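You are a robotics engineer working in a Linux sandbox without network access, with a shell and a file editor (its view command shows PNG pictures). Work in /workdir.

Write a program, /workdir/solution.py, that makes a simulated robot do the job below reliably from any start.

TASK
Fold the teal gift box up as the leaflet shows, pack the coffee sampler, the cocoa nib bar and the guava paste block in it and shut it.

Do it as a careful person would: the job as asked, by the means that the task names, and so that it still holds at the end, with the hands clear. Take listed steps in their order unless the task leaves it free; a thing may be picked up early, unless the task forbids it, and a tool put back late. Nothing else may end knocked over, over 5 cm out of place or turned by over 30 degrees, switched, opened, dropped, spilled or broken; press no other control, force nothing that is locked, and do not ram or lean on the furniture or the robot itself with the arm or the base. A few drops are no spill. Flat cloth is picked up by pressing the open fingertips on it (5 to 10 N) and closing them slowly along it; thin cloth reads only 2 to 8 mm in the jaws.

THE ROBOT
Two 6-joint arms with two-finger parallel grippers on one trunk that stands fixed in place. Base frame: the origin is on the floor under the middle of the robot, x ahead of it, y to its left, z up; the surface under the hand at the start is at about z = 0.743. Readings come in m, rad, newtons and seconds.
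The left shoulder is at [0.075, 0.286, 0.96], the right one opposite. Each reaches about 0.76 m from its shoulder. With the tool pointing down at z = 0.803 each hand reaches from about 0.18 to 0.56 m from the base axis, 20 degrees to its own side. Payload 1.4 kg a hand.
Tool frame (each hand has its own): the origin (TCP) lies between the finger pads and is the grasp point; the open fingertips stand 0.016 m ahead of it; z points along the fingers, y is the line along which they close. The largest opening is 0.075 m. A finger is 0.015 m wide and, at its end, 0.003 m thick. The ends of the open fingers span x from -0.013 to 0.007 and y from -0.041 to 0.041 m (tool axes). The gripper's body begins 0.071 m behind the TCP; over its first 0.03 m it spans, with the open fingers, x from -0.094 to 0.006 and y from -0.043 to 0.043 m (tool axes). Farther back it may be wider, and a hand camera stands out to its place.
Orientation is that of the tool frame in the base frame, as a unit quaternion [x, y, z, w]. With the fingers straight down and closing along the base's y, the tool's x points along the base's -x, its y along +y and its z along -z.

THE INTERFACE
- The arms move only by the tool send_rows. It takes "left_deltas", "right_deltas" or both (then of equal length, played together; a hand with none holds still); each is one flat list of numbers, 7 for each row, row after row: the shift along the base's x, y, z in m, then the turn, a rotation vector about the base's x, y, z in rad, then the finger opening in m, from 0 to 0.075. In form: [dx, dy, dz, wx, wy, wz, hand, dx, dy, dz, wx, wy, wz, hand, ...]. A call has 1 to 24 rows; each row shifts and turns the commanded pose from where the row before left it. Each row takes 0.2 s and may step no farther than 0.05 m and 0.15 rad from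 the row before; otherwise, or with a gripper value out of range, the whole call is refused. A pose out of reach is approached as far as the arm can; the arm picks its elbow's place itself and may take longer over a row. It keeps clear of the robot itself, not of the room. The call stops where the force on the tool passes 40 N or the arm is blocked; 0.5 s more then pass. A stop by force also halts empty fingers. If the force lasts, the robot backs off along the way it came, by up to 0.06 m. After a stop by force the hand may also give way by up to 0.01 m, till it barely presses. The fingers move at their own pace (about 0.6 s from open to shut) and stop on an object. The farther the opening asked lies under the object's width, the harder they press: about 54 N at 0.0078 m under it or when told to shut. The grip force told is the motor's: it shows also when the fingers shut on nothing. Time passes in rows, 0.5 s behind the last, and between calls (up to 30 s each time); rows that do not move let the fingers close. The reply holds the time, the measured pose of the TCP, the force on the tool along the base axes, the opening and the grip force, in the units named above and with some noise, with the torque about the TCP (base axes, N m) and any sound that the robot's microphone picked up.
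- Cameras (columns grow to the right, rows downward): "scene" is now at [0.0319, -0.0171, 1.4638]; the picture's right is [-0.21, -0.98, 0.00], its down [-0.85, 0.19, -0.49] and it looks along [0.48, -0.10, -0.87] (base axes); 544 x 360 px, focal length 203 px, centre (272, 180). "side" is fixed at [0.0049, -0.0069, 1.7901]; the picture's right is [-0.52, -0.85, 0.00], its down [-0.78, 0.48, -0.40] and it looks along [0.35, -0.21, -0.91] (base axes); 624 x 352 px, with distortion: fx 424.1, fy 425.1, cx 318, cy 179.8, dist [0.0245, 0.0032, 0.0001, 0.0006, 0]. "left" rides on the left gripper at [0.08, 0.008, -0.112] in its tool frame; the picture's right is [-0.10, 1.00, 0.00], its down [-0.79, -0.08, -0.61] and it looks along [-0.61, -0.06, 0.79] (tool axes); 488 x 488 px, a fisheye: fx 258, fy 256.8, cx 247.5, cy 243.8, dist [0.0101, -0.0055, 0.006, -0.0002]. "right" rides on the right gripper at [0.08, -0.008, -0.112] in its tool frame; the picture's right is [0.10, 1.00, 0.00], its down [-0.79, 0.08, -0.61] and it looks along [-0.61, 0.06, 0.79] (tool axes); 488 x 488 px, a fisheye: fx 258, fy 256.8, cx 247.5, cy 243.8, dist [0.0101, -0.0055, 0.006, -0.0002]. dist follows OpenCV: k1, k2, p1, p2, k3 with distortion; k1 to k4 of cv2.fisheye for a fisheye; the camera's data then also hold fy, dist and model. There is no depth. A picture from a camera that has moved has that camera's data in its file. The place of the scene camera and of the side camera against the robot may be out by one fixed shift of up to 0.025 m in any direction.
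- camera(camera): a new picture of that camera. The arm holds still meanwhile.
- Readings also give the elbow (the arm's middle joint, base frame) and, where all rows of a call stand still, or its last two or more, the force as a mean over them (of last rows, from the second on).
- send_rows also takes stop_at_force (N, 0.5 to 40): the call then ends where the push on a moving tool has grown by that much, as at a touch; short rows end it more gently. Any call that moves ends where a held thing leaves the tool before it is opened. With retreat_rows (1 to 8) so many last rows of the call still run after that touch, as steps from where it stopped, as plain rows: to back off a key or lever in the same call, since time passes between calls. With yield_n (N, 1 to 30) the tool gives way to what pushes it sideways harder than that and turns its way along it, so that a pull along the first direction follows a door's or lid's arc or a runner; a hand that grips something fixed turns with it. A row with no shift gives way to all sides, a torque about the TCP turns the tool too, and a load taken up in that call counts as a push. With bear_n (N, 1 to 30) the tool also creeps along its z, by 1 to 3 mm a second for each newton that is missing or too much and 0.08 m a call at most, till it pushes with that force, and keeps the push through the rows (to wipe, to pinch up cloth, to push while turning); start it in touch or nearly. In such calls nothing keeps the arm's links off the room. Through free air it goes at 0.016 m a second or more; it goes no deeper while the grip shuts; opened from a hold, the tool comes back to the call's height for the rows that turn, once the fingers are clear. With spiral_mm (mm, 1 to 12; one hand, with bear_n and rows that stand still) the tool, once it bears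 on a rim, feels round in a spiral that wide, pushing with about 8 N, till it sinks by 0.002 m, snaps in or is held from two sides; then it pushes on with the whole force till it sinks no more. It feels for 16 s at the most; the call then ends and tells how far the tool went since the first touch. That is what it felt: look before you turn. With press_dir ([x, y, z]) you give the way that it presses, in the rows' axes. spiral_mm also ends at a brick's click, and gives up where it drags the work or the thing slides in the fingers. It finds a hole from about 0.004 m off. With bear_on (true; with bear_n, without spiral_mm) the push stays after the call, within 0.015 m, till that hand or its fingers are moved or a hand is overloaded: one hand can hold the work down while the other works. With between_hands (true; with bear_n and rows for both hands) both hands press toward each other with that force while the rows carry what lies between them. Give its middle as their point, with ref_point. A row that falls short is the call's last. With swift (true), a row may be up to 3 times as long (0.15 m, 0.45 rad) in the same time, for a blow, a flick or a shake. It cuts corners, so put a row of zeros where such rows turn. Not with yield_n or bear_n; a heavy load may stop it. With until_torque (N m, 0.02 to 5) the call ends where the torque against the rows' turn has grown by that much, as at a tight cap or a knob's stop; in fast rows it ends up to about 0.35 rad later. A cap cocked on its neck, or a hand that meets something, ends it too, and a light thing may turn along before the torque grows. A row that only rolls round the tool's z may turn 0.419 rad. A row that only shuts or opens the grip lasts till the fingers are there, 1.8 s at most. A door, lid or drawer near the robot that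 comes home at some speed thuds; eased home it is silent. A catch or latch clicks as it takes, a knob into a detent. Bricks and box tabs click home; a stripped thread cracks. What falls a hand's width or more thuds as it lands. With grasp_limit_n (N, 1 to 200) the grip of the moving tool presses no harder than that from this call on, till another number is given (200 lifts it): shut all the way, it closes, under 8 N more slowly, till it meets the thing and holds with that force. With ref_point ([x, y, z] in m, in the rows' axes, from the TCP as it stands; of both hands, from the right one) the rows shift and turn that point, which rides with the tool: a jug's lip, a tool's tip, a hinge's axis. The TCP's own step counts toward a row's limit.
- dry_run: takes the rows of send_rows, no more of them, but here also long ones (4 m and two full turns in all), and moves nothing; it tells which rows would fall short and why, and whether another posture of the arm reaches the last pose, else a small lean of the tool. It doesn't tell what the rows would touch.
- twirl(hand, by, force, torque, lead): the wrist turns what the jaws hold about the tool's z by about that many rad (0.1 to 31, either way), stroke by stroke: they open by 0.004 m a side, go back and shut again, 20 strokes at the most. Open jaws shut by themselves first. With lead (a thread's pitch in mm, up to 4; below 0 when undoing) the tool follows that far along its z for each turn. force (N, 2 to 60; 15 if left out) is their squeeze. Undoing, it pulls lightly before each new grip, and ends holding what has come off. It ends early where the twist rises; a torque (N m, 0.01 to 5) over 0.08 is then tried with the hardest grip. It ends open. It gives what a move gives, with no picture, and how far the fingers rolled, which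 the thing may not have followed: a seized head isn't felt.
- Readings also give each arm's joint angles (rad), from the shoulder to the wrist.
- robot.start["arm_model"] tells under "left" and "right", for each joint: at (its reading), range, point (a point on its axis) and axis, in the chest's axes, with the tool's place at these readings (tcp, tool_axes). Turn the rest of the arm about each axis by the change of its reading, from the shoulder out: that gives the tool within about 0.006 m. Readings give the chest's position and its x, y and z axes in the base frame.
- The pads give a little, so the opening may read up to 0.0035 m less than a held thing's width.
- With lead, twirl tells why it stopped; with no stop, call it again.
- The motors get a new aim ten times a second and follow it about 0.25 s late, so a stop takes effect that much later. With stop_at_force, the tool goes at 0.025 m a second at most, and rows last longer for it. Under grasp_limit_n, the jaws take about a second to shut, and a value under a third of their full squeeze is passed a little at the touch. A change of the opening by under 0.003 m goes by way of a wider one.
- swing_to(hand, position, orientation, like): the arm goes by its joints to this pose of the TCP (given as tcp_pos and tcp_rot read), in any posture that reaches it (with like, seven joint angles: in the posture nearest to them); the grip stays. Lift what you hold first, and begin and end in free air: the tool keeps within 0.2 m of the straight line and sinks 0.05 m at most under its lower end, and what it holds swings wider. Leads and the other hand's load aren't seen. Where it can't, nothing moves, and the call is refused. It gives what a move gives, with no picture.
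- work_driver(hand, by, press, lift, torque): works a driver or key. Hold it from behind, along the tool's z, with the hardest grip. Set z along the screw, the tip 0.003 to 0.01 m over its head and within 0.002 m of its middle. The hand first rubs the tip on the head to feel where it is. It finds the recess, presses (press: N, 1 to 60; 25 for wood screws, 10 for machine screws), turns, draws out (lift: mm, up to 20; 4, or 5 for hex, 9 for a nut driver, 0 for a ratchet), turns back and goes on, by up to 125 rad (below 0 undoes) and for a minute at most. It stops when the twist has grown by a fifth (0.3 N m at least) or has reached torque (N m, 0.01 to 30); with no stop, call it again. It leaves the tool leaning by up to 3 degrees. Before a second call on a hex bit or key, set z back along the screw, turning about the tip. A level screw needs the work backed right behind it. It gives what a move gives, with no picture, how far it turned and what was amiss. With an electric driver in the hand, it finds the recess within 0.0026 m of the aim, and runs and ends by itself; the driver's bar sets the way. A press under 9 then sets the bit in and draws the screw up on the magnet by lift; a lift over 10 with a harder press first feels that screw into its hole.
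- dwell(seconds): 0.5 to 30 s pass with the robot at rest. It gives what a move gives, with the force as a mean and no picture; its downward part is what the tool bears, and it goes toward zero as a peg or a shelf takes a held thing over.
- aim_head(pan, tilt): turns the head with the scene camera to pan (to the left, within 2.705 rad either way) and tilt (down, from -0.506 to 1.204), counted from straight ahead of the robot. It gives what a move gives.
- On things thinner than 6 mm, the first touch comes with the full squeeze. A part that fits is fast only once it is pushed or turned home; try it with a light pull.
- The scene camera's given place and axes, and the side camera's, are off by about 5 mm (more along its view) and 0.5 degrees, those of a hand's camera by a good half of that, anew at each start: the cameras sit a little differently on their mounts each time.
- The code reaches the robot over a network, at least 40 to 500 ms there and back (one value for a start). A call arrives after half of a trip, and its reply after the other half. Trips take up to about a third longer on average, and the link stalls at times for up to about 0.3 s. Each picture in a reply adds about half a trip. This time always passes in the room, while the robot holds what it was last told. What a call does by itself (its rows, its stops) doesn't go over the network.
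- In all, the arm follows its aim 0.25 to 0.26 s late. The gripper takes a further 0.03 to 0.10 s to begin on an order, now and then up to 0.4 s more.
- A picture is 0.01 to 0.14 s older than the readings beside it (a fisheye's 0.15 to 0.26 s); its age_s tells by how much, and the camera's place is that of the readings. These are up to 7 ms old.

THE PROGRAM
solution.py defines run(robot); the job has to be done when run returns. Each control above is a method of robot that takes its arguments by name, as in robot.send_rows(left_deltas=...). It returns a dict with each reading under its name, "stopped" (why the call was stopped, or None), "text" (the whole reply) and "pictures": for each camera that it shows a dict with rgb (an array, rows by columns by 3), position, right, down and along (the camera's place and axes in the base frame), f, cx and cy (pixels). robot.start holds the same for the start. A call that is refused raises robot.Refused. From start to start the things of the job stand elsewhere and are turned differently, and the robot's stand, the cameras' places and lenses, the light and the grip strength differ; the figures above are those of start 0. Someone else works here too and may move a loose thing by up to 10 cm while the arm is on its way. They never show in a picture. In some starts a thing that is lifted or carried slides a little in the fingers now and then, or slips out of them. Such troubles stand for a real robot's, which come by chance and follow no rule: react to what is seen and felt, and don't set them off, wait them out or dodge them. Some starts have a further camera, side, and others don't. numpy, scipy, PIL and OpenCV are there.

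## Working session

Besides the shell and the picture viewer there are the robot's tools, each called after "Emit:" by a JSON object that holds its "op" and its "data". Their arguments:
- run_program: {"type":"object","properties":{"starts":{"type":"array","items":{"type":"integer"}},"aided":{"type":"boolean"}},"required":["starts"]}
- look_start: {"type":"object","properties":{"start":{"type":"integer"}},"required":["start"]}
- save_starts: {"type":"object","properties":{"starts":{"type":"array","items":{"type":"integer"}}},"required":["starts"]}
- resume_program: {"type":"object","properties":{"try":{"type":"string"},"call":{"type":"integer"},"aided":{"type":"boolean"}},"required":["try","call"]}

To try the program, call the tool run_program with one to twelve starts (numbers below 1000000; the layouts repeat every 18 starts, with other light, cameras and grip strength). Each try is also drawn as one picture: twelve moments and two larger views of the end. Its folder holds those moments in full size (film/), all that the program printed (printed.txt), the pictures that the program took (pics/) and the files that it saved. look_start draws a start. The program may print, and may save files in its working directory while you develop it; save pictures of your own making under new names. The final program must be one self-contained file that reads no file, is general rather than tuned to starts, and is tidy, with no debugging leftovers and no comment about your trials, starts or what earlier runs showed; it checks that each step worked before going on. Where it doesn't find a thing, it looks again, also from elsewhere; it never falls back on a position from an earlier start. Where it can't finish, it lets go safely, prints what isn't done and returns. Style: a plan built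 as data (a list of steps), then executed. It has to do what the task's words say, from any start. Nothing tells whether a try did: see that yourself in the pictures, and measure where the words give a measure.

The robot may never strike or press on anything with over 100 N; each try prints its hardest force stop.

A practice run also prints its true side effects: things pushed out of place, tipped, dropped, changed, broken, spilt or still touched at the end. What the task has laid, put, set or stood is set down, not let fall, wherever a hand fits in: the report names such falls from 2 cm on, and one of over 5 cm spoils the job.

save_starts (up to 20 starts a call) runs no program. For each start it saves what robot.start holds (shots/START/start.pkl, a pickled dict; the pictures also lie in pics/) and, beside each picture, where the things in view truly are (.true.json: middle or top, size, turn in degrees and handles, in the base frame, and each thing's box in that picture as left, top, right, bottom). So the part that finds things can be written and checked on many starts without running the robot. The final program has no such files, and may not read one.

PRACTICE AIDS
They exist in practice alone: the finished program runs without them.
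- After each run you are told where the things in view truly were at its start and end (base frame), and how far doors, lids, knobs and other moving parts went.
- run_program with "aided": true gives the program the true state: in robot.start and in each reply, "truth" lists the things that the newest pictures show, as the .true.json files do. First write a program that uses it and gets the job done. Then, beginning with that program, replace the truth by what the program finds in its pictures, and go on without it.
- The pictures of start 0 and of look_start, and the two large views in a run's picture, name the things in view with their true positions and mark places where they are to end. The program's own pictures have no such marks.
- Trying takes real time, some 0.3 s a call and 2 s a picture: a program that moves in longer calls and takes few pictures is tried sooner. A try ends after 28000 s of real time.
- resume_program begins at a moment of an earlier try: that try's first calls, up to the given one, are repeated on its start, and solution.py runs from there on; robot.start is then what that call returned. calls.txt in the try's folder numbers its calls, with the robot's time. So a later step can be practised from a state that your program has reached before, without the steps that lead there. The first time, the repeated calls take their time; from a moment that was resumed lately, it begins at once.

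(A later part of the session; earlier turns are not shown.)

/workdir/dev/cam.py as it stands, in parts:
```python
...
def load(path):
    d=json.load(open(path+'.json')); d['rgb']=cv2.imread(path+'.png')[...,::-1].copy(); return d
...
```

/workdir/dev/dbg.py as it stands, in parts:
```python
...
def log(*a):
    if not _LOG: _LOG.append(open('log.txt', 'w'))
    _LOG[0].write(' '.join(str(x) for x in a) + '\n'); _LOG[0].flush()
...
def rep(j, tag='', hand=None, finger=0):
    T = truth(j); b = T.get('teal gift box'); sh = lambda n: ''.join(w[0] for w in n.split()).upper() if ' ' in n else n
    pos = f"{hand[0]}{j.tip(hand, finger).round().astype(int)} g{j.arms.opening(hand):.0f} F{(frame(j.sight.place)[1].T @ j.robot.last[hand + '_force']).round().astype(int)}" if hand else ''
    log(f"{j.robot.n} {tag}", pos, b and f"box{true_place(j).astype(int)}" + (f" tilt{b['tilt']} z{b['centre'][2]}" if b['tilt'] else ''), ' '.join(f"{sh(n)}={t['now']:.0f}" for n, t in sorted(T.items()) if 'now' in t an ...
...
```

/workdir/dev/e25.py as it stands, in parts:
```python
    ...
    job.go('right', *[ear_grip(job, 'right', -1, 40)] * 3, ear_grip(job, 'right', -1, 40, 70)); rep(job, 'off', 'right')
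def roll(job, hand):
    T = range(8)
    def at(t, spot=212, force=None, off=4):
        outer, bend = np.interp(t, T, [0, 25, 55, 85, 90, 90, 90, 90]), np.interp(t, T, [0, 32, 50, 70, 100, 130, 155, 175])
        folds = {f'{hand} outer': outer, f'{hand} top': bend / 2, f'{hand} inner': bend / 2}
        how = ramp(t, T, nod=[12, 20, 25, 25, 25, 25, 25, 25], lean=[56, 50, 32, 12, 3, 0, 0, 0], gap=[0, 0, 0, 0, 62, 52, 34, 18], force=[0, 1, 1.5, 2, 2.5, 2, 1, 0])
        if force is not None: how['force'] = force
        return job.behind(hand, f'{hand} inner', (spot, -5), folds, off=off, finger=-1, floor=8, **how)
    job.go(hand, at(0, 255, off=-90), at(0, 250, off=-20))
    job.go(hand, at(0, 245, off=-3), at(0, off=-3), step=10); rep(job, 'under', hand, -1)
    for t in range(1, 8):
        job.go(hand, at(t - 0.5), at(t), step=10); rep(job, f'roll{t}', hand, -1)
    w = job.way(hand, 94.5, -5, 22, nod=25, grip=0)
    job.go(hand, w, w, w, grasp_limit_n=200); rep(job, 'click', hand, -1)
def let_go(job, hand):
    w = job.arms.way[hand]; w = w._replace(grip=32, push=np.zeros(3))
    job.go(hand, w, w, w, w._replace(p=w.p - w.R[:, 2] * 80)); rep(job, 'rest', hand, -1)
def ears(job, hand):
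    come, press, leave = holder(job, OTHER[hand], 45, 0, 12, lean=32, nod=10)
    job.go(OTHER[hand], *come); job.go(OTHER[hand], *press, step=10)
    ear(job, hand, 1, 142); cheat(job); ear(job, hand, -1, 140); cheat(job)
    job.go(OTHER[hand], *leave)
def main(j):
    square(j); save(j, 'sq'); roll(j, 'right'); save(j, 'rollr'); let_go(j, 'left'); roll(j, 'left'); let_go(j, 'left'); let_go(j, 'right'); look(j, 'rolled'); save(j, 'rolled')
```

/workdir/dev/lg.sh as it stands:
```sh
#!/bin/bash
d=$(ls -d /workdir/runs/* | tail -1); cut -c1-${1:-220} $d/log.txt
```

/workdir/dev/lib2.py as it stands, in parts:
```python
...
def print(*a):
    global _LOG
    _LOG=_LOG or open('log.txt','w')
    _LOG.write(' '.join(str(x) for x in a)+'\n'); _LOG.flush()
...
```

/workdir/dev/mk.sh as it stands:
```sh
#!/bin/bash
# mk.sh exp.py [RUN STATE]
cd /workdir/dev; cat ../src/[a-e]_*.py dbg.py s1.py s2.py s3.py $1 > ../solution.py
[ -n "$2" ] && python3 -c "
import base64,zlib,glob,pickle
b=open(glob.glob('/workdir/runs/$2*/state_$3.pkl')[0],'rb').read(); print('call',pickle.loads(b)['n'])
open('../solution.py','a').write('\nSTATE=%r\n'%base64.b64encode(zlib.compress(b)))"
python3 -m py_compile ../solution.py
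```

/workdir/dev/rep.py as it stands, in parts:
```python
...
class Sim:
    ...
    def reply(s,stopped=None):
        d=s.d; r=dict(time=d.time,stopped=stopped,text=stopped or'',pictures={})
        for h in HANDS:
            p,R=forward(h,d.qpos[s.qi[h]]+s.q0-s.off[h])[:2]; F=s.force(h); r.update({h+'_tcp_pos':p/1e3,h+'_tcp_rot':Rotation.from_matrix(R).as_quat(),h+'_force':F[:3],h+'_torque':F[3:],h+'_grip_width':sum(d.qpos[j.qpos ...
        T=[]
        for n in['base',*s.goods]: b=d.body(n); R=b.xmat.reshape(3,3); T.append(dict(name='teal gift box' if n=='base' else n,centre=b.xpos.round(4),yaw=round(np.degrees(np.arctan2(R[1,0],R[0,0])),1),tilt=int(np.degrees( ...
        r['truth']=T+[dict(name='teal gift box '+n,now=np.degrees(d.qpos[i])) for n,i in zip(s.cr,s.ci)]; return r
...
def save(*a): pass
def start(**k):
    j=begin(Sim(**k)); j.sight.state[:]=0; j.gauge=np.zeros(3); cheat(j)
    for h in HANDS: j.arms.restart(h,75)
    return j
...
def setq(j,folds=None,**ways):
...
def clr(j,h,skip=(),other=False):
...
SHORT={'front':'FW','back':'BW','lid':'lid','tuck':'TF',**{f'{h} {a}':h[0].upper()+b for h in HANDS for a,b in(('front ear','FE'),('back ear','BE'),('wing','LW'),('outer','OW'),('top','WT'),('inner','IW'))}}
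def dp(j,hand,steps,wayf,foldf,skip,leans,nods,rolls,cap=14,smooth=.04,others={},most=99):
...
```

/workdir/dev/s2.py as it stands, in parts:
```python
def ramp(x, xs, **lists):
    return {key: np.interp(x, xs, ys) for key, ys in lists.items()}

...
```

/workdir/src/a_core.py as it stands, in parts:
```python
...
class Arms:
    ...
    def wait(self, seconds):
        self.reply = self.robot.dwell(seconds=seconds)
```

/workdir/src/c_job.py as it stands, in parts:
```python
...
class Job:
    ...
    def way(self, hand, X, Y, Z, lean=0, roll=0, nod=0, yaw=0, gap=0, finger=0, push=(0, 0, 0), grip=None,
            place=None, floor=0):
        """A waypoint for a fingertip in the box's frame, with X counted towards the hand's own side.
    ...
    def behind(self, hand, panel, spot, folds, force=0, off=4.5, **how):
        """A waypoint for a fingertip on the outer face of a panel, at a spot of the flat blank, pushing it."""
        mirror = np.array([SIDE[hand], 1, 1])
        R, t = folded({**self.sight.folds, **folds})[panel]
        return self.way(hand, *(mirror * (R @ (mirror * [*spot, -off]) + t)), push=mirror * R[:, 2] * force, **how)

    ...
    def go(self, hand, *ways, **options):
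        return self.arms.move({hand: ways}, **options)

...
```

```bash
cd /workdir/dev; python3 - <<'EOF'
s=open('e25.py').read()
s=s.replace("for t in range(1, 8):","for t in range(1, 7):")
a=s.index("    w = job.way(hand, 94.5, -5, 22"); b=s.index("def let_go")
s=s[:a]+'''    job.arms.wait(4); rep(job, 'waited', hand, -1); save(job, 't6' + hand[0]); home(job, hand)
def home(job, hand):
    def at(Y, Z, nod, gap, f=0): return job.way(hand, 100 + (gap - 8) / 6, Y, Z, nod=nod, gap=gap, finger=1, push=(0, 0, -f))
    job.go(hand, at(12, 24, 38, 32), at(25, 17, 47, 26), step=8); rep(job, 'deep', hand, 1)
    for f in (0, 8, 14): job.go(hand, at(25, 13, 47, 26, f), at(25, 13, 47, 26, f)); rep(job, f'palm{f}', hand, 1)
    for g in (18, 12, 7): job.go(hand, *[at(25, 13, 47, g, 14)] * 4); rep(job, f'g{g}', hand, 1)
    job.go(hand, at(25, 13, 47, 7, 4))
'''+s[b:]
open('e25.py','w').write(s)
EOF
./mk.sh e25.py 045 ears
```

```text
call 246
```

Emit:
{"op": "resume_program", "data": {"try": "045_start4", "call": 246, "aided": true}}

```text
start 4: the program ran to its end; ended at 784 s after 49 calls; force stops 0; side effects: none; picture: runs/048_start4/film.png
truly, at the start (base frame, m): teal gift box middle [0.388, -0.04, 0.744], turned -82.0 degrees; coffee sampler middle [0.506, 0.228, 0.753], turned -143.0 degrees; teal gift box inside top [0.392, -0.039, 0.746], turned -82.0 degrees; cocoa nib bar middle [0.626, 0.323, 0.751], turned -95.0 degrees; guava paste block middle [0.291, -0.434, 0.751], turned -54.0 degrees; teal gift box right front ear middle [0.313, -0.174, 0.744], turned to -0.0 degrees (shut 90.0, open 0.0); teal gift box front wall middle [0.295, -0.052, 0.744], turned to 0.0 degrees (shut 90.0, open 0.0); teal gift box right outer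 wall middle [0.406, -0.169, 0.744], turned to -0.0 degrees (shut 90.0, open 0.0); teal gift box right wall top middle [0.411, -0.205, 0.744], turned to 0.0 degrees (shut 90.0, open 0.0); teal gift box right inner wall middle [0.416, -0.24, 0.744], turned to 0.0 degrees (shut 90.0, open 0.0); teal gift box right back ear middle [0.497, -0.148, 0.744], turned to 0.0 degrees (shut 90.0, open 0.0); teal gift box left front ear middle [0.28, 0.069, 0.744], turned to -0.0 degrees (shut 90.0, open 0.0); teal gift box back wall middle [0.482, -0.026, 0.744], turned to -0.0 degrees (shut 90.0, open 0.0); teal gift box left outer wall middle [0.37, 0.09, 0.745], turned to 0.0 degrees (shut 90.0, open 0.0); teal gift box left wall top middle [0.365, 0.126, 0.745], turned to 0.0 degrees (shut 90.0, open 0.0); teal gift box left back ear middle [0.463, 0.095, 0.744], turned to 0.0 degrees (shut 90.0, open 0.0)
truly, at the end (base frame, m): teal gift box middle [0.388, -0.02, 0.744], turned -106.0 degrees; coffee sampler middle [0.506, 0.223, 0.753], turned -144.0 degrees; teal gift box inside top [0.392, -0.021, 0.746], turned -106.0 degrees; cocoa nib bar middle [0.626, 0.323, 0.751], turned -95.0 degrees; guava paste block middle [0.291, -0.434, 0.751], turned -54.0 degrees; teal gift box left wall top middle [0.427, 0.113, 0.798], turned to 55.9 degrees (shut 90.0, open 0.0); teal gift box right wall top middle [0.349, -0.153, 0.799], turned to 35.2 degrees (shut 90.0, open 0.0); teal gift box left lid wing middle [0.498, 0.064, 0.869], turned to -1.1 degrees (shut 90.0, open 0.0); teal gift box left inner wall middle [0.418, 0.084, 0.814], turned to 49.6 degrees (shut 90.0, open 0.0); teal gift box right lid wing middle [0.439, -0.15, 0.868], turned to -9.9 degrees (shut 90.0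, open 0.0); teal gift box right inner wall middle [0.358, -0.124, 0.813], turned to 73.8 degrees (shut 90.0, open 0.0); teal gift box left outer wall middle [0.421, 0.095, 0.77], turned to 50.5 degrees (shut 90.0, open 0.0); teal gift box right outer wall middle [0.355, -0.134, 0.77], turned to 51.7 degrees (shut 90.0, open 0.0); teal gift box left front ear middle [0.38, 0.082, 0.778], turned to 89.1 degrees (shut 90.0, open 0.0); teal gift box right front ear middle [0.326, -0.102, 0.778], turned to 87.3 degrees (shut 90.0, open 0.0); teal gift box left back ear middle [0.453, 0.062, 0.78], turned to 86.1 degrees (shut 90.0, open 0.0)
truly, parts that move: teal gift box right front ear turns from 90 (shut) to 0 (open) degrees: -0 at the start, -0 to 90 on the way, 87.3 at the end; teal gift box front wall turns from 90 (shut) to 0 (open) degrees: 0 at the start, 0 to 91.2 on the way, 90.8 at the end; teal gift box right outer wall turns from 90 (shut) to 0 (open) degrees: -0 at the start, -0 to 90.4 on the way, 51.7 at the end; teal gift box right wall top turns from 90 (shut) to 0 (open) degrees: 0 at the start, 0 to 61.6 on the way, 35.2 at the end; teal gift box right inner wall turns from 90 (shut) to 0 (open) degrees: 0 at the start, 0 to 128.7 on the way, 73.8 at the end; teal gift box right back ear turns from 90 (shut) to 0 (open) degrees: 0 at the start, 0 to 90 on the way, 88.5 at the end; teal gift box left front ear turns from 90 (shut) to 0 (open) degrees: -0 at the start, -0 to 90.4 on the way, 89.1 at the end; teal gift box back wall turns from 90 (shut) to 0 (open) degrees: -0 at the start, -0 to 85.5 on the way, 85.4 at the end
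```

```bash
cd /workdir/dev; ./lg.sh 200 | sed 's/[LR][BF]E=\(8[789]\|9[012]\) //g; s/RLW=-10//'
```

```text
250 in l[94 32 39] g50 F[1 0 3] box[413  -3 -90] BW=68 FW=84 RFE=83
250 in r[ 94 -25  30] g50 F[-1 -1  3] box[413  -3 -90] BW=68 FW=84 RFE=83
251 grip l[93 33 39] g2 F[2 1 2] box[413  -5 -90] BW=68 FW=84 RFE=90
251 grip r[ 94 -24  29] g2 F[-1  0  3] box[413  -5 -90] BW=68 FW=84 RFE=90
252 up l[93 24 30] g2 F[2 7 7] box[414  -4 -89] FW=91 LIW=17 RFE=89
252 up r[ 94 -20  24] g2 F[ 2 -6  5] box[414  -4 -89] FW=91 LIW=17 RFE=89
253 off r[ 94 -36  96] g40 F[ 1  1 -3] box[414  -4 -89] BW=86 FW=91 LIW=17 RFE=87
== state sq at call 253 t=688
255 under r[214  -4  11] g0 F[ 4  6 -6] box[414  -4 -89] BW=86 FW=91 LIW=17 RIW=20 RWT=2
256 roll1 r[188  -5  66] g0 F[ 4  6 -4] box[413  -4 -89] tilt1 z0.746 BW=85 LIW=17 RIW=30 ROW=20 RWT=8
257 roll2 r[129  -5 102] g0 F[ 4  0 -3] box[413  -4 -89] RIW=31  ROW=58 RWT=8
258 roll3 r[69 -5 93] g0 F[ 7 -6  1] box[414  -3 -89] RIW=41  ROW=90 RWT=14
259 roll4 r[49 -5 68] g62 F[ 3 -3  2] box[414  -3 -89] FW=91 RIW=63  ROW=89 RWT=38
260 roll5 r[61 -5 47] g52 F[1 0 4] box[414  -3 -89] FW=91 RIW=96 ROW=85 RWT=38
261 roll6 r[68 -1 37] g32 F[-1  0  4] box[414  -4 -89] FW=91 RIW=115 ROW=88 RWT=34
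262 waited r[67 -2 36] g34 F[-1  0  4] box[414  -4 -89] FW=91 RIW=115 ROW=88 RWT=33
== state t6r at call 262 t=712
263 deep r[96 26 26] g24 F[ 3 -6  9] box[415  -3 -88] BW=85 RIW=129 ROW=90 RWT=33
264 palm0 r[96 29 26] g21 F[ 6 -7 12] box[415  -3 -88] BW=85 RIW=128 ROW=90 RWT=39
265 palm8 r[95 29 25] g26 F[ 1 -3 15] box[415  -3 -88] BW=85 RIW=124 ROW=90 RWT=36
266 palm14 r[96 27 23] g26 F[ 1 -2 23] box[415  -3 -88] BW=85 RIW=121 ROW=90 RWT=40
267 g18 r[96 27 22] g17 F[ 3  2 19] box[415  -3 -88] BW=85 RIW=118 ROW=90 RWT=53
268 g12 r[96 26 21] g12 F[-2  1 17] box[415  -3 -88] LIW=17 RIW=118 ROW=90 RWT=59
269 g7 r[96 26 20] g9 F[-3  1 16] box[415  -3 -88] LIW=17 RIW=119 ROW=90 RWT=60
== state rollr at call 270 t=728
271 rest l[ 77 -33  84] g32 F[ 4  6 -2] box[415  -3 -88] BW=85 FW=91 RIW=119  ROW=90 RWT=61
273 under l[213  -7   7] g0 F[-3  3 -3] box[415  -3 -88] BW=85 FW=91 LIW=18 RIW=118  ROW=90 RWT=61
274 roll1 l[188  -4  64] g0 F[-3  4 -3] box[416  -3 -88] tilt1 z0.746 BW=85 FW=91 LIW=31 LOW=18 LWT=8 RIW=118  ROW=90 RWT=62
275 roll2 l[128  -7 100] g0 F[-1  5 -3] box[416  -3 -88] tilt1 z0.746 LIW=30 LOW=59 LWT=7 RIW=118 ROW=90 RWT=62
276 roll3 l[73 -6 91] g0 F[-7 -6  2] box[416  -3 -88] LIW=42 LOW=90 LWT=16 RIW=119 ROW=90 RWT=61
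277 roll4 l[52 -5 66] g62 F[ 0 -1  4] box[416  -3 -88] LIW=47 LOW=89 LWT=58 RIW=119 ROW=90 RWT=61
278 roll5 l[58 -3 45] g52 F[-2 -4  4] box[416  -3 -88] FW=91 LIW=49 LOW=87 LWT=84 RIW=119 ROW=90 RWT=61
279 roll6 l[66 -1 34] g34 F[1 1 3] box[416  -3 -88] FW=91 LIW=53 LOW=89 LWT=95 RIW=119 ROW=90 RWT=61
280 waited l[67 -1 34] g34 F[2 0 4] box[416  -3 -88] FW=91 LIW=53 LOW=89 LWT=96 RIW=119 ROW=90 RWT=61
== state t6l at call 280 t=754
281 deep l[95 21 21] g27 F[ 0 -4 10] box[422  -6 -92] FW=91 LIW=67 LOW=89 LWT=95 RIW=119 ROW=90 RWT=61
282 palm0 l[95 21 21] g27 F[-1 -6 13] box[422  -7 -92] FW=91 LIW=67 LOW=89 LWT=95 RIW=119 ROW=90 RWT=61
283 palm8 l[96 20 20] g27 F[-1 -5 22] box[422  -7 -92] FW=91 LIW=67 LOW=89 LWT=95 RIW=119 ROW=90 RWT=61
284 palm14 l[96 19 17] g27 F[ 0 -5 26] box[422  -7 -92] FW=91 LIW=67 LOW=89 LWT=95 RIW=119 ROW=90 RWT=61
285 g18 l[95 19 19] g22 F[ 1 -3 24] box[422  -7 -92] FW=91 LIW=79 LOW=89 LWT=87 RIW=119 ROW=90 RWT=61
286 g12 l[96 19 19] g21 F[ 1 -2 24] box[422  -7 -92] FW=91 LIW=82 LOW=89 LWT=85 RIW=119 ROW=90 RWT=61
287 g7 l[97 18 18] g20 F[ 3 -2 24] box[422  -7 -92] FW=91 LIW=84 LOW=89 LWT=83 RIW=119 ROW=90 RWT=61
289 rest l[ 74 -29  71] g33 F[ 3  5 -3] box[419  -4 -90] FW=91 LIW=56 LOW=81 LWT=65 RIW=119 ROW=90 RWT=61
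290 rest r[ 79 -32  69] g32 F[-4  6 -4] box[ 385  -18 -110] tilt9 z0.76 FW=91 LIW=61 LOW=81 LWT=60 RIW=106 ROW=88 RWT=45
295 look rolled  box[ 388  -20 -106] LBE=86 LIW=50 LOW=50 LWT=56 RIW=74  ROW=52 RWT=35
== state rolled at call 295 t=783
end t= 782.7
```

```bash
cd /workdir/dev; python3 - <<'EOF'
s=open('e25.py').read()
a=s.index("def roll(job"); b=s.index("def let_go")
s=s[:a]+'''def roll(job, hand):
    T = range(8)
    def at(t, off=4, **own):
        outer, bend = np.interp(t, T, [0, 25, 55, 85, 90, 90, 90, 90]), np.interp(t, T, [0, 32, 42, 52, 62, 95, 125, 150])
        folds = {f'{hand} outer': outer, f'{hand} top': max(bend - 50, bend / 4), f'{hand} inner': min(50, bend * 0.75)}
        how = {**ramp(t, T, nod=[12, 20, 25, 25, 25, 25, 25, 25], lean=[56, 50, 32, 15, 12, 3, 0, 0], gap=[0, 0, 0, 0, 44, 48, 44, 34],
                      force=[0, 1, 1.5, 2, 2.5, 3, 3, 2], spot=[212, 212, 204, 194, 194, 200, 208, 216]), **own}
        return job.behind(hand, f'{hand} inner', (how.pop('spot'), -5), folds, off=off, finger=-1, floor=8, **how)
    job.go(hand, at(0, -90, spot=255), at(0, -20, spot=250))
    job.go(hand, at(0, -3, spot=245), at(0, -3), step=10); rep(job, 'under', hand, -1)
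    for t in range(1, 8):
        job.go(hand, at(t - 0.5), at(t), step=8); rep(job, f'roll{t}', hand, -1)
    job.arms.wait(4); rep(job, 'waited', hand, -1); home(job, hand)
def home(job, hand):
    def at(Z, gap, f=0, grip=None, Y=22, nod=42): return job.way(hand, 100 + (gap - 10) / 6, Y, Z, nod=nod, gap=gap, grip=grip, finger=1, push=(0, 0, -f))
    job.go(hand, at(24, 32, Y=10, nod=35), at(24, 26), step=8); rep(job, 'deep', hand, 1)
    job.go(hand, at(24, 18), *[at(24, 10, grip=0)] * 7, grasp_limit_n=9); rep(job, 'squeezed', hand, 1)
    for f in (0, 8, 15, 22):
        job.go(hand, at(16, 10, f, 0), at(16, 10, f, 0)); rep(job, f'palm{f}', hand, 1)
        if 'click' in job.arms.reply['text']: break
    job.go(hand, at(16, 10, 22, 0)); rep(job, 'more', hand, 1)
    job.go(hand, *[at(18, 10, 4, 0)] * 2, grasp_limit_n=30)
'''+s[b:]
open('e25.py','w').write(s)
EOF
./mk.sh e25.py 045 ears
```

```text
call 246
```

Emit:
{"op": "resume_program", "data": {"try": "045_start4", "call": 246, "aided": true}}

```text
start 4: the program ran to its end; ended at 790 s after 52 calls; force stops 0; side effects: none; picture: runs/049_start4/film.png
truly, at the start (base frame, m): teal gift box middle [0.388, -0.04, 0.744], turned -82.0 degrees; coffee sampler middle [0.506, 0.228, 0.753], turned -143.0 degrees; teal gift box inside top [0.392, -0.039, 0.746], turned -82.0 degrees; cocoa nib bar middle [0.626, 0.323, 0.751], turned -95.0 degrees; guava paste block middle [0.291, -0.434, 0.751], turned -54.0 degrees; teal gift box right front ear middle [0.313, -0.174, 0.744], turned to -0.0 degrees (shut 90.0, open 0.0); teal gift box front wall middle [0.295, -0.052, 0.744], turned to 0.0 degrees (shut 90.0, open 0.0); teal gift box right outer wall middle [0.406, -0.169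, 0.744], turned to -0.0 degrees (shut 90.0, open 0.0); teal gift box right wall top middle [0.411, -0.205, 0.744], turned to 0.0 degrees (shut 90.0, open 0.0); teal gift box right inner wall middle [0.416, -0.24, 0.744], turned to 0.0 degrees (shut 90.0, open 0.0); teal gift box right back ear middle [0.497, -0.148, 0.744], turned to 0.0 degrees (shut 90.0, open 0.0); teal gift box left front ear middle [0.28, 0.069, 0.744], turned to -0.0 degrees (shut 90.0, open 0.0); teal gift box back wall middle [0.482, -0.026, 0.744], turned to -0.0 degrees (shut 90.0, open 0.0); teal gift box left outer wall middle [0.37, 0.09, 0.745], turned to 0.0 degrees (shut 90.0, open 0.0); teal gift box left wall top middle [0.365, 0.126, 0.745], turned to 0.0 degrees (shut 90.0, open 0.0); teal gift box left back ear middle [0.463, 0.095, 0.744], turned to 0.0 degrees (shut 90.0, open 0.0)
truly, at the end (base frame, m): teal gift box middle [0.416, -0.01, 0.744], turned -91.0 degrees; coffee sampler middle [0.506, 0.223, 0.753], turned -144.0 degrees; teal gift box inside top [0.42, -0.01, 0.746], turned -91.0 degrees; cocoa nib bar middle [0.626, 0.323, 0.751], turned -95.0 degrees; guava paste block middle [0.291, -0.434, 0.751], turned -54.0 degrees; teal gift box left lid wing middle [0.49, 0.1, 0.87], turned to -1.1 degrees (shut 90.0, open 0.0); teal gift box right lid wing middle [0.49, -0.122, 0.87], turned to -9.9 degrees (shut 90.0, open 0.0); teal gift box left wall top middle [0.418, 0.085, 0.811], turned to 70.4 degrees (shut 90.0, open 0.0); teal gift box right wall top middle [0.414, -0.105, 0.811], turned to 69.5 degrees (shut 90.0, open 0.0); teal gift box left outer wall middle [0.418, 0.088, 0.777], turned to 89.6 degrees (shut 90.0, open 0.0); teal gift box left front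 ear middle [0.384, 0.086, 0.775], turned to 89.6 degrees (shut 90.0, open 0.0); teal gift box right outer wall middle [0.414, -0.109, 0.777], turned to 89.9 degrees (shut 90.0, open 0.0); teal gift box left inner wall middle [0.418, 0.079, 0.78], turned to 104.9 degrees (shut 90.0, open 0.0); teal gift box right front ear middle [0.381, -0.105, 0.775], turned to 89.6 degrees (shut 90.0, open 0.0); teal gift box right inner wall middle [0.414, -0.101, 0.78], turned to 109.2 degrees (shut 90.0, open 0.0); teal gift box left back ear middle [0.455, 0.084, 0.778], turned to 89.5 degrees (shut 90.0, open 0.0)
truly, parts that move: teal gift box right front ear turns from 90 (shut) to 0 (open) degrees: -0 at the start, -0 to 90.1 on the way, 89.6 at the end; teal gift box front wall turns from 90 (shut) to 0 (open) degrees: 0 at the start, 0 to 91.2 on the way, 90.9 at the end; teal gift box right outer wall turns from 90 (shut) to 0 (open) degrees: -0 at the start, -0 to 90.4 on the way, 89.9 at the end; teal gift box right wall top turns from 90 (shut) to 0 (open) degrees: 0 at the start, 0 to 94.2 on the way, 69.5 at the end; teal gift box right inner wall turns from 90 (shut) to 0 (open) degrees: 0 at the start, 0 to 109.4 on the way, 109.2 at the end; teal gift box right back ear turns from 90 (shut) to 0 (open) degrees: 0 at the start, 0 to 90.4 on the way, 89.6 at the end; teal gift box left front ear turns from 90 (shut) to 0 (open) degrees: -0 at the start, -0 to 90.5 on the way, 89.6 at the end; teal gift box back wall turns from 90 (shut) to 0 (open) degrees: -0 at the start, -0 to 85.3 on the way, 85.3 at the end
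```

```bash
cd /workdir/dev; cat > lg.sh <<'EOF'
#!/bin/bash
d=$(ls -d /workdir/runs/* | tail -1); sed -E 's/ [LR][BF]E=(8[789]|9[012])\b//g; s/ RLW=-10//; s/ [LR]OW=90//g; s/ [LR]IW=1[678]\b//g' $d/log.txt | cut -c1-${1:-200}
EOF
./lg.sh | tail -n +8
```

```text
== state sq at call 254 t=689
256 under r[214  -4  11] g0 F[ 5  5 -4] box[413  -3 -90] BW=85 FW=91 RIW=20 RWT=2
257 roll1 r[189  -4  66] g0 F[ 3  5 -5] box[412  -3 -90] tilt1 z0.746 BW=85 RIW=30 ROW=19 RWT=8
258 roll2 r[137  -3  98] g0 F[3 4 0] box[412  -3 -90] RIW=32 ROW=52 RWT=9
259 roll3 r[87 -6 91] g0 F[ 6 -4  0] box[412  -3 -90] RIW=24 RWT=5
260 roll4 r[79 -5 90] g44 F[0 1 6] box[412  -3 -90] RIW=36 RWT=13
261 roll5 r[68 -6 73] g48 F[ 4 -3  4] box[412  -3 -90] RIW=40 RWT=53
262 roll6 r[62 -4 49] g44 F[ 3 -3  3] box[412  -3 -90] FW=91 RIW=44 RWT=88
263 roll7 r[65 -1 32] g35 F[-2  1  4] box[412  -3 -90] FW=91 RIW=54 ROW=89 RWT=94
264 waited r[65 -2 31] g35 F[-2  1  3] box[412  -3 -90] FW=91 RIW=56 ROW=89 RWT=94
265 deep r[96 18 23] g26 F[1 0 4] box[413  -2 -89] BW=85 RIW=68 ROW=89 RWT=94
266 squeezed r[96 18 24] g23 F[-5  1 -1] box[413  -2 -89] BW=85 RIW=74 ROW=89 RWT=90
267 palm0 r[96 19 23] g23 F[ 2 -8  8] box[413  -2 -89] BW=85 RIW=74 ROW=89 RWT=90
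268 palm8 r[96 18 20] g23 F[ 0 -5 14] box[413  -2 -89] BW=85 RIW=75 ROW=89 RWT=90
269 palm15 r[97 16 16] g24 F[ 1 -2 18] box[413  -2 -89] BW=85 RIW=75 ROW=89 RWT=90
270 palm22 r[98 13  8] g24 F[ 0  0 22] box[413  -2 -89] BW=85 RIW=77 ROW=89 RWT=88
271 more r[98 13  8] g25 F[ 0 -1 22] box[413  -2 -89] BW=85 RIW=77 ROW=89 RWT=88
== state rollr at call 272 t=731
273 rest l[ 78 -33  83] g32 F[ 3  3 -4] box[413  -2 -89] tilt1 z0.745 BW=85 FW=91 RIW=108 RWT=72
275 under l[213  -6   8] g0 F[-5  4 -4] box[413  -3 -89] BW=85 FW=91 RIW=108 RWT=72
276 roll1 l[188  -5  64] g0 F[-2  4 -4] box[413  -4 -89] tilt1 z0.747 BW=85 FW=91 LIW=31 LOW=16 LWT=8 RIW=107 RWT=73
277 roll2 l[137  -6  93] g0 F[-2  5 -2] box[413  -4 -89] LIW=33 LOW=52 LWT=9 RIW=108 RWT=72
278 roll3 l[89 -8 87] g0 F[-2 -2  1] box[413  -5 -89] LIW=24 LWT=4 RIW=108 RWT=72
279 roll4 l[83 -9 86] g44 F[-4 -5  6] box[412  -7 -89] LIW=33 LWT=13 RIW=108 RWT=72
280 roll5 l[71 -8 72] g48 F[-3 -2  6] box[413  -8 -89] LIW=34 LWT=67 RIW=108 RWT=72
281 roll6 l[61 -7 46] g44 F[-2 -2  3] box[413  -8 -89] FW=91 LIW=44 LOW=89 LWT=94 RIW=108 RWT=72
282 roll7 l[67 -5 26] g34 F[-1 -2  4] box[413  -7 -89] FW=91 LIW=63 LOW=89 LWT=95 RIW=108 RWT=72
283 waited l[67 -5 25] g34 F[ 0 -2  4] box[413  -7 -89] FW=91 LIW=63 LOW=89 LWT=95 RIW=108 RWT=72
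284 deep l[95 14 21] g26 F[3 1 3] box[418  -7 -92] FW=91 LIW=67 LOW=89 LWT=95 RIW=108 RWT=72
285 squeezed l[94 15 21] g24 F[5 0 0] box[418  -8 -92] FW=91 LIW=76 LOW=89 LWT=89 RIW=108 RWT=72
286 palm0 l[94 16 20] g24 F[ 1 -4  8] box[419  -8 -92] FW=91 LIW=76 LOW=89 LWT=89 RIW=108 RWT=72
287 palm8 l[95 16 17] g24 F[ 1 -3 14] box[419  -8 -92] FW=91 LIW=76 LOW=89 LWT=89 RIW=108 RWT=72
288 palm15 l[96 14 13] g25 F[ 1 -2 18] box[419  -8 -92] FW=91 LIW=76 LOW=89 LWT=88 RIW=108 RWT=72
289 palm22 l[99 10  8] g24 F[ 2 -2 24] box[419  -8 -92] FW=91 LIW=77 LOW=89 LWT=88 RIW=108 RWT=72
290 more l[99 10  8] g24 F[ 0 -2 25] box[419  -8 -93] FW=91 LIW=77 LOW=89 LWT=88 RIW=108 RWT=72
292 rest l[ 79 -32  75] g32 F[ 1  4 -3] box[417  -8 -92] BW=85 LIW=105 LWT=70 RIW=108 RWT=72
293 rest r[ 78 -30  80] g32 F[-3  5 -3] box[416 -10 -91] FW=91 LIW=105 LWT=70 RIW=109 RWT=70
298 look rolled  box[416 -10 -91] LIW=105 LWT=70 RIW=109 RWT=70
== state rolled at call 298 t=788
end t= 788.5
```

```bash
cd /workdir; ls shots | sort -n | tr '\n' ' '; python3 - <<'EOF'
import json,glob
for s in range(18):
    th={}
    for f in glob.glob(f'/workdir/shots/{s}/pics/*.true.json'):
        for t in json.load(open(f))['things']: th.setdefault(t['name'],t)
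    b=th['teal gift box']
    print(s,'box',[round(v*1e3) for v in b['centre'][:2]],b['yaw'],*[f"| {n[:5]} {round(t['centre'][0]*1e3)},{round(t['centre'][1]*1e3)} y{t['yaw']:.0f} {[round(v*1e3) for v in t['size']] if s in(0,7) else ''}" for n,t in sorted(th.items()) if 'teal' not in n])
EOF
```

```text
0 1 2 3 4 5 6 7 8 9 10 11 12 13 14 15 16 17 0 box [292, -61] -117.0 | cocoa 474,234 y-112 [40, 88, 16] | coffe 227,172 y57 [46, 85, 20] | guava 447,-566 y-110 [42, 70, 17]
1 box [248, 86] -88.0 | cocoa 464,450 y-178  | coffe 475,316 y89  | guava 450,-203 y27 
2 box [257, 12] -97.0 | cocoa 514,262 y127  | coffe 327,343 y140  | guava 522,-292 y-103 
3 box [289, -123] -72.0 | cocoa 404,147 y98  | coffe 252,208 y72  | guava 321,-471 y154 
4 box [388, -40] -82.0 | cocoa 626,323 y-95  | coffe 506,228 y-143  | guava 291,-434 y-54 
5 box [333, -39] -77.0 | cocoa 559,209 y137  | coffe 297,297 y82  | guava 296,-336 y175 
6 box [444, 65] -103.0 | cocoa 660,333 y67  | coffe 434,482 y49  | guava 334,-274 y5 
7 box [328, -130] -41.0 | cocoa 376,218 y-130 [40, 88, 16] | coffe 276,164 y15 [46, 85, 20] | guava 316,-403 y-129 [42, 70, 17]
8 box [453, 60] -124.0 | cocoa 571,402 y-58  | coffe 321,226 y84  | guava 509,-345 y114 
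9 box [366, -4] -89.0 | cocoa 624,332 y88  | coffe 400,327 y143  | guava 538,-268 y-2 
10 box [294, -3] -106.0 | cocoa 396,335 y-76  | coffe 523,189 y-86  | guava 217,-305 y-53 
11 box [263, -136] -122.0 | cocoa 485,256 y-20  | coffe 220,160 y-90  | guava 380,-412 y143 
12 box [356, 123] -124.0 | cocoa 405,344 y-47  | coffe 235,320 y31  | guava 434,-264 y62 
13 box [537, -5] 125.0 | cocoa 570,272 y-86  | coffe 397,261 y68  | guava 433,-356 y151 
14 box [488, 61] 73.0 | cocoa 242,301 y61  | coffe 232,424 y39  | guava 390,-302 y-29 
15 box [304, -134] -95.0 | cocoa 482,284 y160  | coffe 540,139 y22  | guava 285,-430 y-169 
16 box [420, -15] -81.0 | cocoa 613,272 y-118  | coffe 477,285 y-10  | guava 608,-264 y-167 
17 box [423, -43] -76.0 | cocoa 508,315 y-70  | coffe 352,271 y16  | guava 431,-333 y58 
```

```bash
cd /workdir/dev; cat > /tmp/d1.py <<'EOF'
exec(open('s1.py').read()+open('s2.py').read()+open('s3.py').read())
F={'BW':86,'FW':88,**{h+k:90 for h in'LR' for k in('FE','BE','OW','WT','IW')}}
j=start(place=(400,0,-90),folds=F)
j.sight.folds.update({k:F.get(v,0) for k,v in SHORT.items()})
A=dict(left=j.behind('left','lid',(76,186),{},off=0,lean=70,roll=90,nod=-4))
print('holder',setq(j,F,**A),clr(j,'left',('lid','LLW'))[:4])
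print('tuck')
dp(j,'right',[0,30,60,90,115,130,145],lambda a,**h:j.behind('right','tuck',(45,290),{'tuck':a},off=5,**h),lambda a:{'tuck':a},('TF',),[30,45,60,75,90],range(-45,91,15),range(-30,121,15),others=A,most=50)
j.sight.folds['tuck']=85
print('wing')
dp(j,'right',[0,25,55,80,105,125,140,155],lambda a,**h:j.behind('right','right wing',(131,192),{'right wing':a},off=5,**h),lambda a:{'right wing':a},('RLW',),[15,30,45,60,75,90],range(-45,91,15),range(-30,121,15),others=A,most=45)
EOF
time python3 rep.py < /tmp/d1.py
```

```text
holder 0.33694326332314783 [(-1.5, 'F+0:LLW'), (-1.5, 'F+0:lid'), (-1.5, 'F+1:LLW'), (-1.5, 'F+2:LLW')]
tuck
0 lean,nod,roll [ 60. -15. 105.] 0.34 [(-0.3, 'F-1:TF'), (6.2, 'F+1:TF'), (16.3, 'F-2:TF')]
30 lean,nod,roll [ 30.   0. 105.] 0.29 [(10.5, 'F-1:TF'), (14.8, 'F+1:TF'), (25.4, 'F-2:TF')]
60 lean,nod,roll [ 30.   0. 105.] 0.34 [(17.5, 'F-1:TF'), (21.7, 'F+1:TF'), (30.4, 'F-2:TF')]
90 lean,nod,roll [30. 15. 90.] 0.34 [(20.8, 'F-1:TF'), (22.9, 'F+1:TF'), (34.9, 'F-2:TF')]
115 lean,nod,roll [30. 15. 90.] 0.34 [(23.2, 'F+1:TF'), (23.9, 'F-1:TF'), (37.1, 'F+2:TF')]
130 lean,nod,roll [30. 15. 90.] 0.34 [(20.4, 'F+1:TF'), (22.7, 'F-1:TF'), (32.5, 'F+0:lid')]
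145 lean,nod,roll [30. 15. 90.] 0.34 [(16.3, 'F+1:TF'), (20.1, 'F-1:TF'), (23.8, 'F+2:TF')]
wing
0 lean,nod,roll [ 75. -15.  90.] 0.22 [(11.9, 'F-1:RLW'), (14.5, 'F+1:RLW'), (28.7, 'F-2:RLW')]
25 lean,nod,roll [75.  0. 90.] 0.23 [(13.6, 'F-1:RLW'), (14.6, 'F+1:RLW'), (30.6, 'F-2:RLW')]
55 lean,nod,roll [ 60. -15. 105.] 0.34 [(13.6, 'F-1:RLW'), (30.3, 'F-2:RLW'), (31.7, 'F+2:RLW')]
80 lean,nod,roll [ 60.   0. 105.] 0.34 [(15.7, 'F-1:RLW'), (28.1, 'F+1:TF'), (30.0, 'F+0:TF')]
105 lean,nod,roll [ 60.  15. 105.] 0.34 [(18.7, 'F+1:RLW'), (20.5, 'F-1:RLW'), (23.3, 'F+0:TF')]
125 lean,nod,roll [ 60.  30. 105.] 0.34 [(19.1, 'F+1:TF'), (19.6, 'F+2:TF'), (24.6, 'F+1:RLW')]
140 lean,nod,roll [ 60.  45. 105.] 0.34 [(22.1, 'F+1:RLW'), (22.8, 'F+2:TF'), (23.9, 'F+1:TF')]
155 lean,nod,roll [ 60.  45. 105.] 0.34 [(13.7, 'F+2:TF'), (13.8, 'F+3:TF'), (15.5, 'F+0:lid')]
real	0m15.225s
user	0m15.078s
sys	0m0.157s
```

```bash
cd /workdir/dev; cat > /tmp/d1.py <<'EOF'
exec(open('s1.py').read()+open('s2.py').read()+open('s3.py').read())
F={'BW':86,'FW':88,**{h+k:90 for h in'LR' for k in('FE','BE','OW','WT','IW','LW')}}
for c in (370,430):
  j=start(place=(c,0,-90),folds=F)
  j.sight.folds.update({k:F.get(v,0) for k,v in SHORT.items()})
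  for roll in (90,-90):
    for lid,tuck in ((0,45),(0,65),(0,85),(20,85),(45,85),(55,112)):
        out=[]
        for lean in (30,45,60,75,90):
            w=j.behind('right','tuck',(58,282),dict(lid=lid,tuck=tuck),off=0,lean=lean,roll=roll,nod=lid+tuck-4)
            m=setq(j,{**F,'lid':lid,'TF':tuck},right=w); k=[x for x in clr(j,'right',('TF',)) if 'TF' not in x[1] or x[1][0]!='F']+[(40,'')]
            out.append(f'{lean}:{m:5.2f} {k[0][0]:3.0f}{k[0][1]:12s}' if m>0 else f'{lean}:{m:5.2f} '+' '*15)
        print(c,roll,lid,tuck,*out)
EOF
python3 rep.py < /tmp/d1.py
```

```text
370 90 0 45 30: 0.88  33F-0:lid      45: 0.75  31F+0:lid      60: 0.68  30F-0:lid      75: 0.43  30F+0:lid      90: 0.14  28F+0:lid     
370 90 0 65 30: 0.52  32F+0:lid      45: 0.43  31F-0:lid      60: 0.41   0F+0:RLW      75: 0.47   0F-1:RLW      90: 0.15  21F-1:RLW     
370 90 0 85 30: 0.19  25F-1:RLW      45: 0.10  22F-1:RLW      60: 0.05  18F-1:RLW      75: 0.06  15F-1:RLW      90: 0.03  11F-1:RLW     
370 90 20 85 30:-0.79                 45:-0.84                 60:-0.76                 75:-0.57                 90:-0.24                
370 90 45 85 30:-1.35                 45:-1.35                 60:-1.30                 75:-1.12                 90:-0.60                
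370 90 55 112 30:-1.36                 45:-1.38                 60:-1.36                 75:-1.23                 90:-0.79                
370 -90 0 45 30: 0.18  33F+0:lid      45: 0.24  31F+0:lid      60: 0.25   0F+2:lid      75: 0.17  13F+0:lid      90:-0.37                
370 -90 0 65 30: 0.27  31F+0:RLW      45: 0.32  26F+0:RLW      60: 0.34  19F+0:RLW      75: 0.29  11F+1:RLW      90:-0.02                
370 -90 0 85 30: 0.12  19F+0:RLW      45: 0.11  16F+0:RLW      60: 0.16   0F+0:RLW      75: 0.23   7F+0:RLW      90: 0.12   0F+1:RLW     
370 -90 20 85 30:-0.86                 45:-0.70                 60:-0.48                 75:-0.25                 90: 0.08   0F+1:lid     
370 -90 45 85 30:-1.46                 45:-1.35                 60:-1.14                 75:-0.82                 90:-0.14                
370 -90 55 112 30:-1.56                 45:-1.55                 60:-1.47                 75:-1.22                 90:-0.25                
430 90 0 45 30: 0.90  33F-0:lid      45: 0.84  31F+0:lid      60: 0.72  30F-0:lid      75: 0.39  30F+0:lid      90: 0.12  28F+0:lid     
430 90 0 65 30: 0.69  32F+0:lid      45: 0.63  31F-0:lid      60: 0.64  30F-0:lid      75: 0.44  27F-1:RLW      90: 0.12  21F-1:RLW     
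430 90 0 85 30: 0.28  25F-1:RLW      45: 0.21  22F-1:RLW      60: 0.20  18F-1:RLW      75: 0.22   0F-0:RLW      90: 0.13  11F-1:RLW     
430 90 20 85 30:-0.58                 45:-0.59                 60:-0.50                 75:-0.33                 90:-0.04                
430 90 45 85 30:-1.16                 45:-1.14                 60:-1.06                 75:-0.87                 90:-0.33                
430 90 55 112 30:-1.18                 45:-1.21                 60:-1.19                 75:-1.05                 90:-0.79                
430 -90 0 45 30: 0.23  33F+0:lid      45: 0.27  31F+0:lid      60: 0.28  24F+0:lid      75: 0.20  13F+0:lid      90:-0.37                
430 -90 0 65 30: 0.31  31F+0:RLW      45: 0.35  26F+0:RLW      60: 0.36  19F+0:RLW      75: 0.31  11F+1:RLW      90:-0.02                
430 -90 0 85 30: 0.24  19F+0:RLW      45: 0.26  16F+0:RLW      60: 0.32   0F+0:RLW      75: 0.36   7F+0:RLW      90: 0.10   0F+1:RLW     
430 -90 20 85 30:-0.59                 45:-0.45                 60:-0.27                 75:-0.06                 90: 0.11   0F+1:RLW     
430 -90 45 85 30:-1.22                 45:-1.09                 60:-0.90                 75:-0.61                 90: 0.05   0F+1:RLW     
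430 -90 55 112 30:-1.37                 45:-1.35                 60:-1.27                 75:-1.04                 90:-0.04                
```

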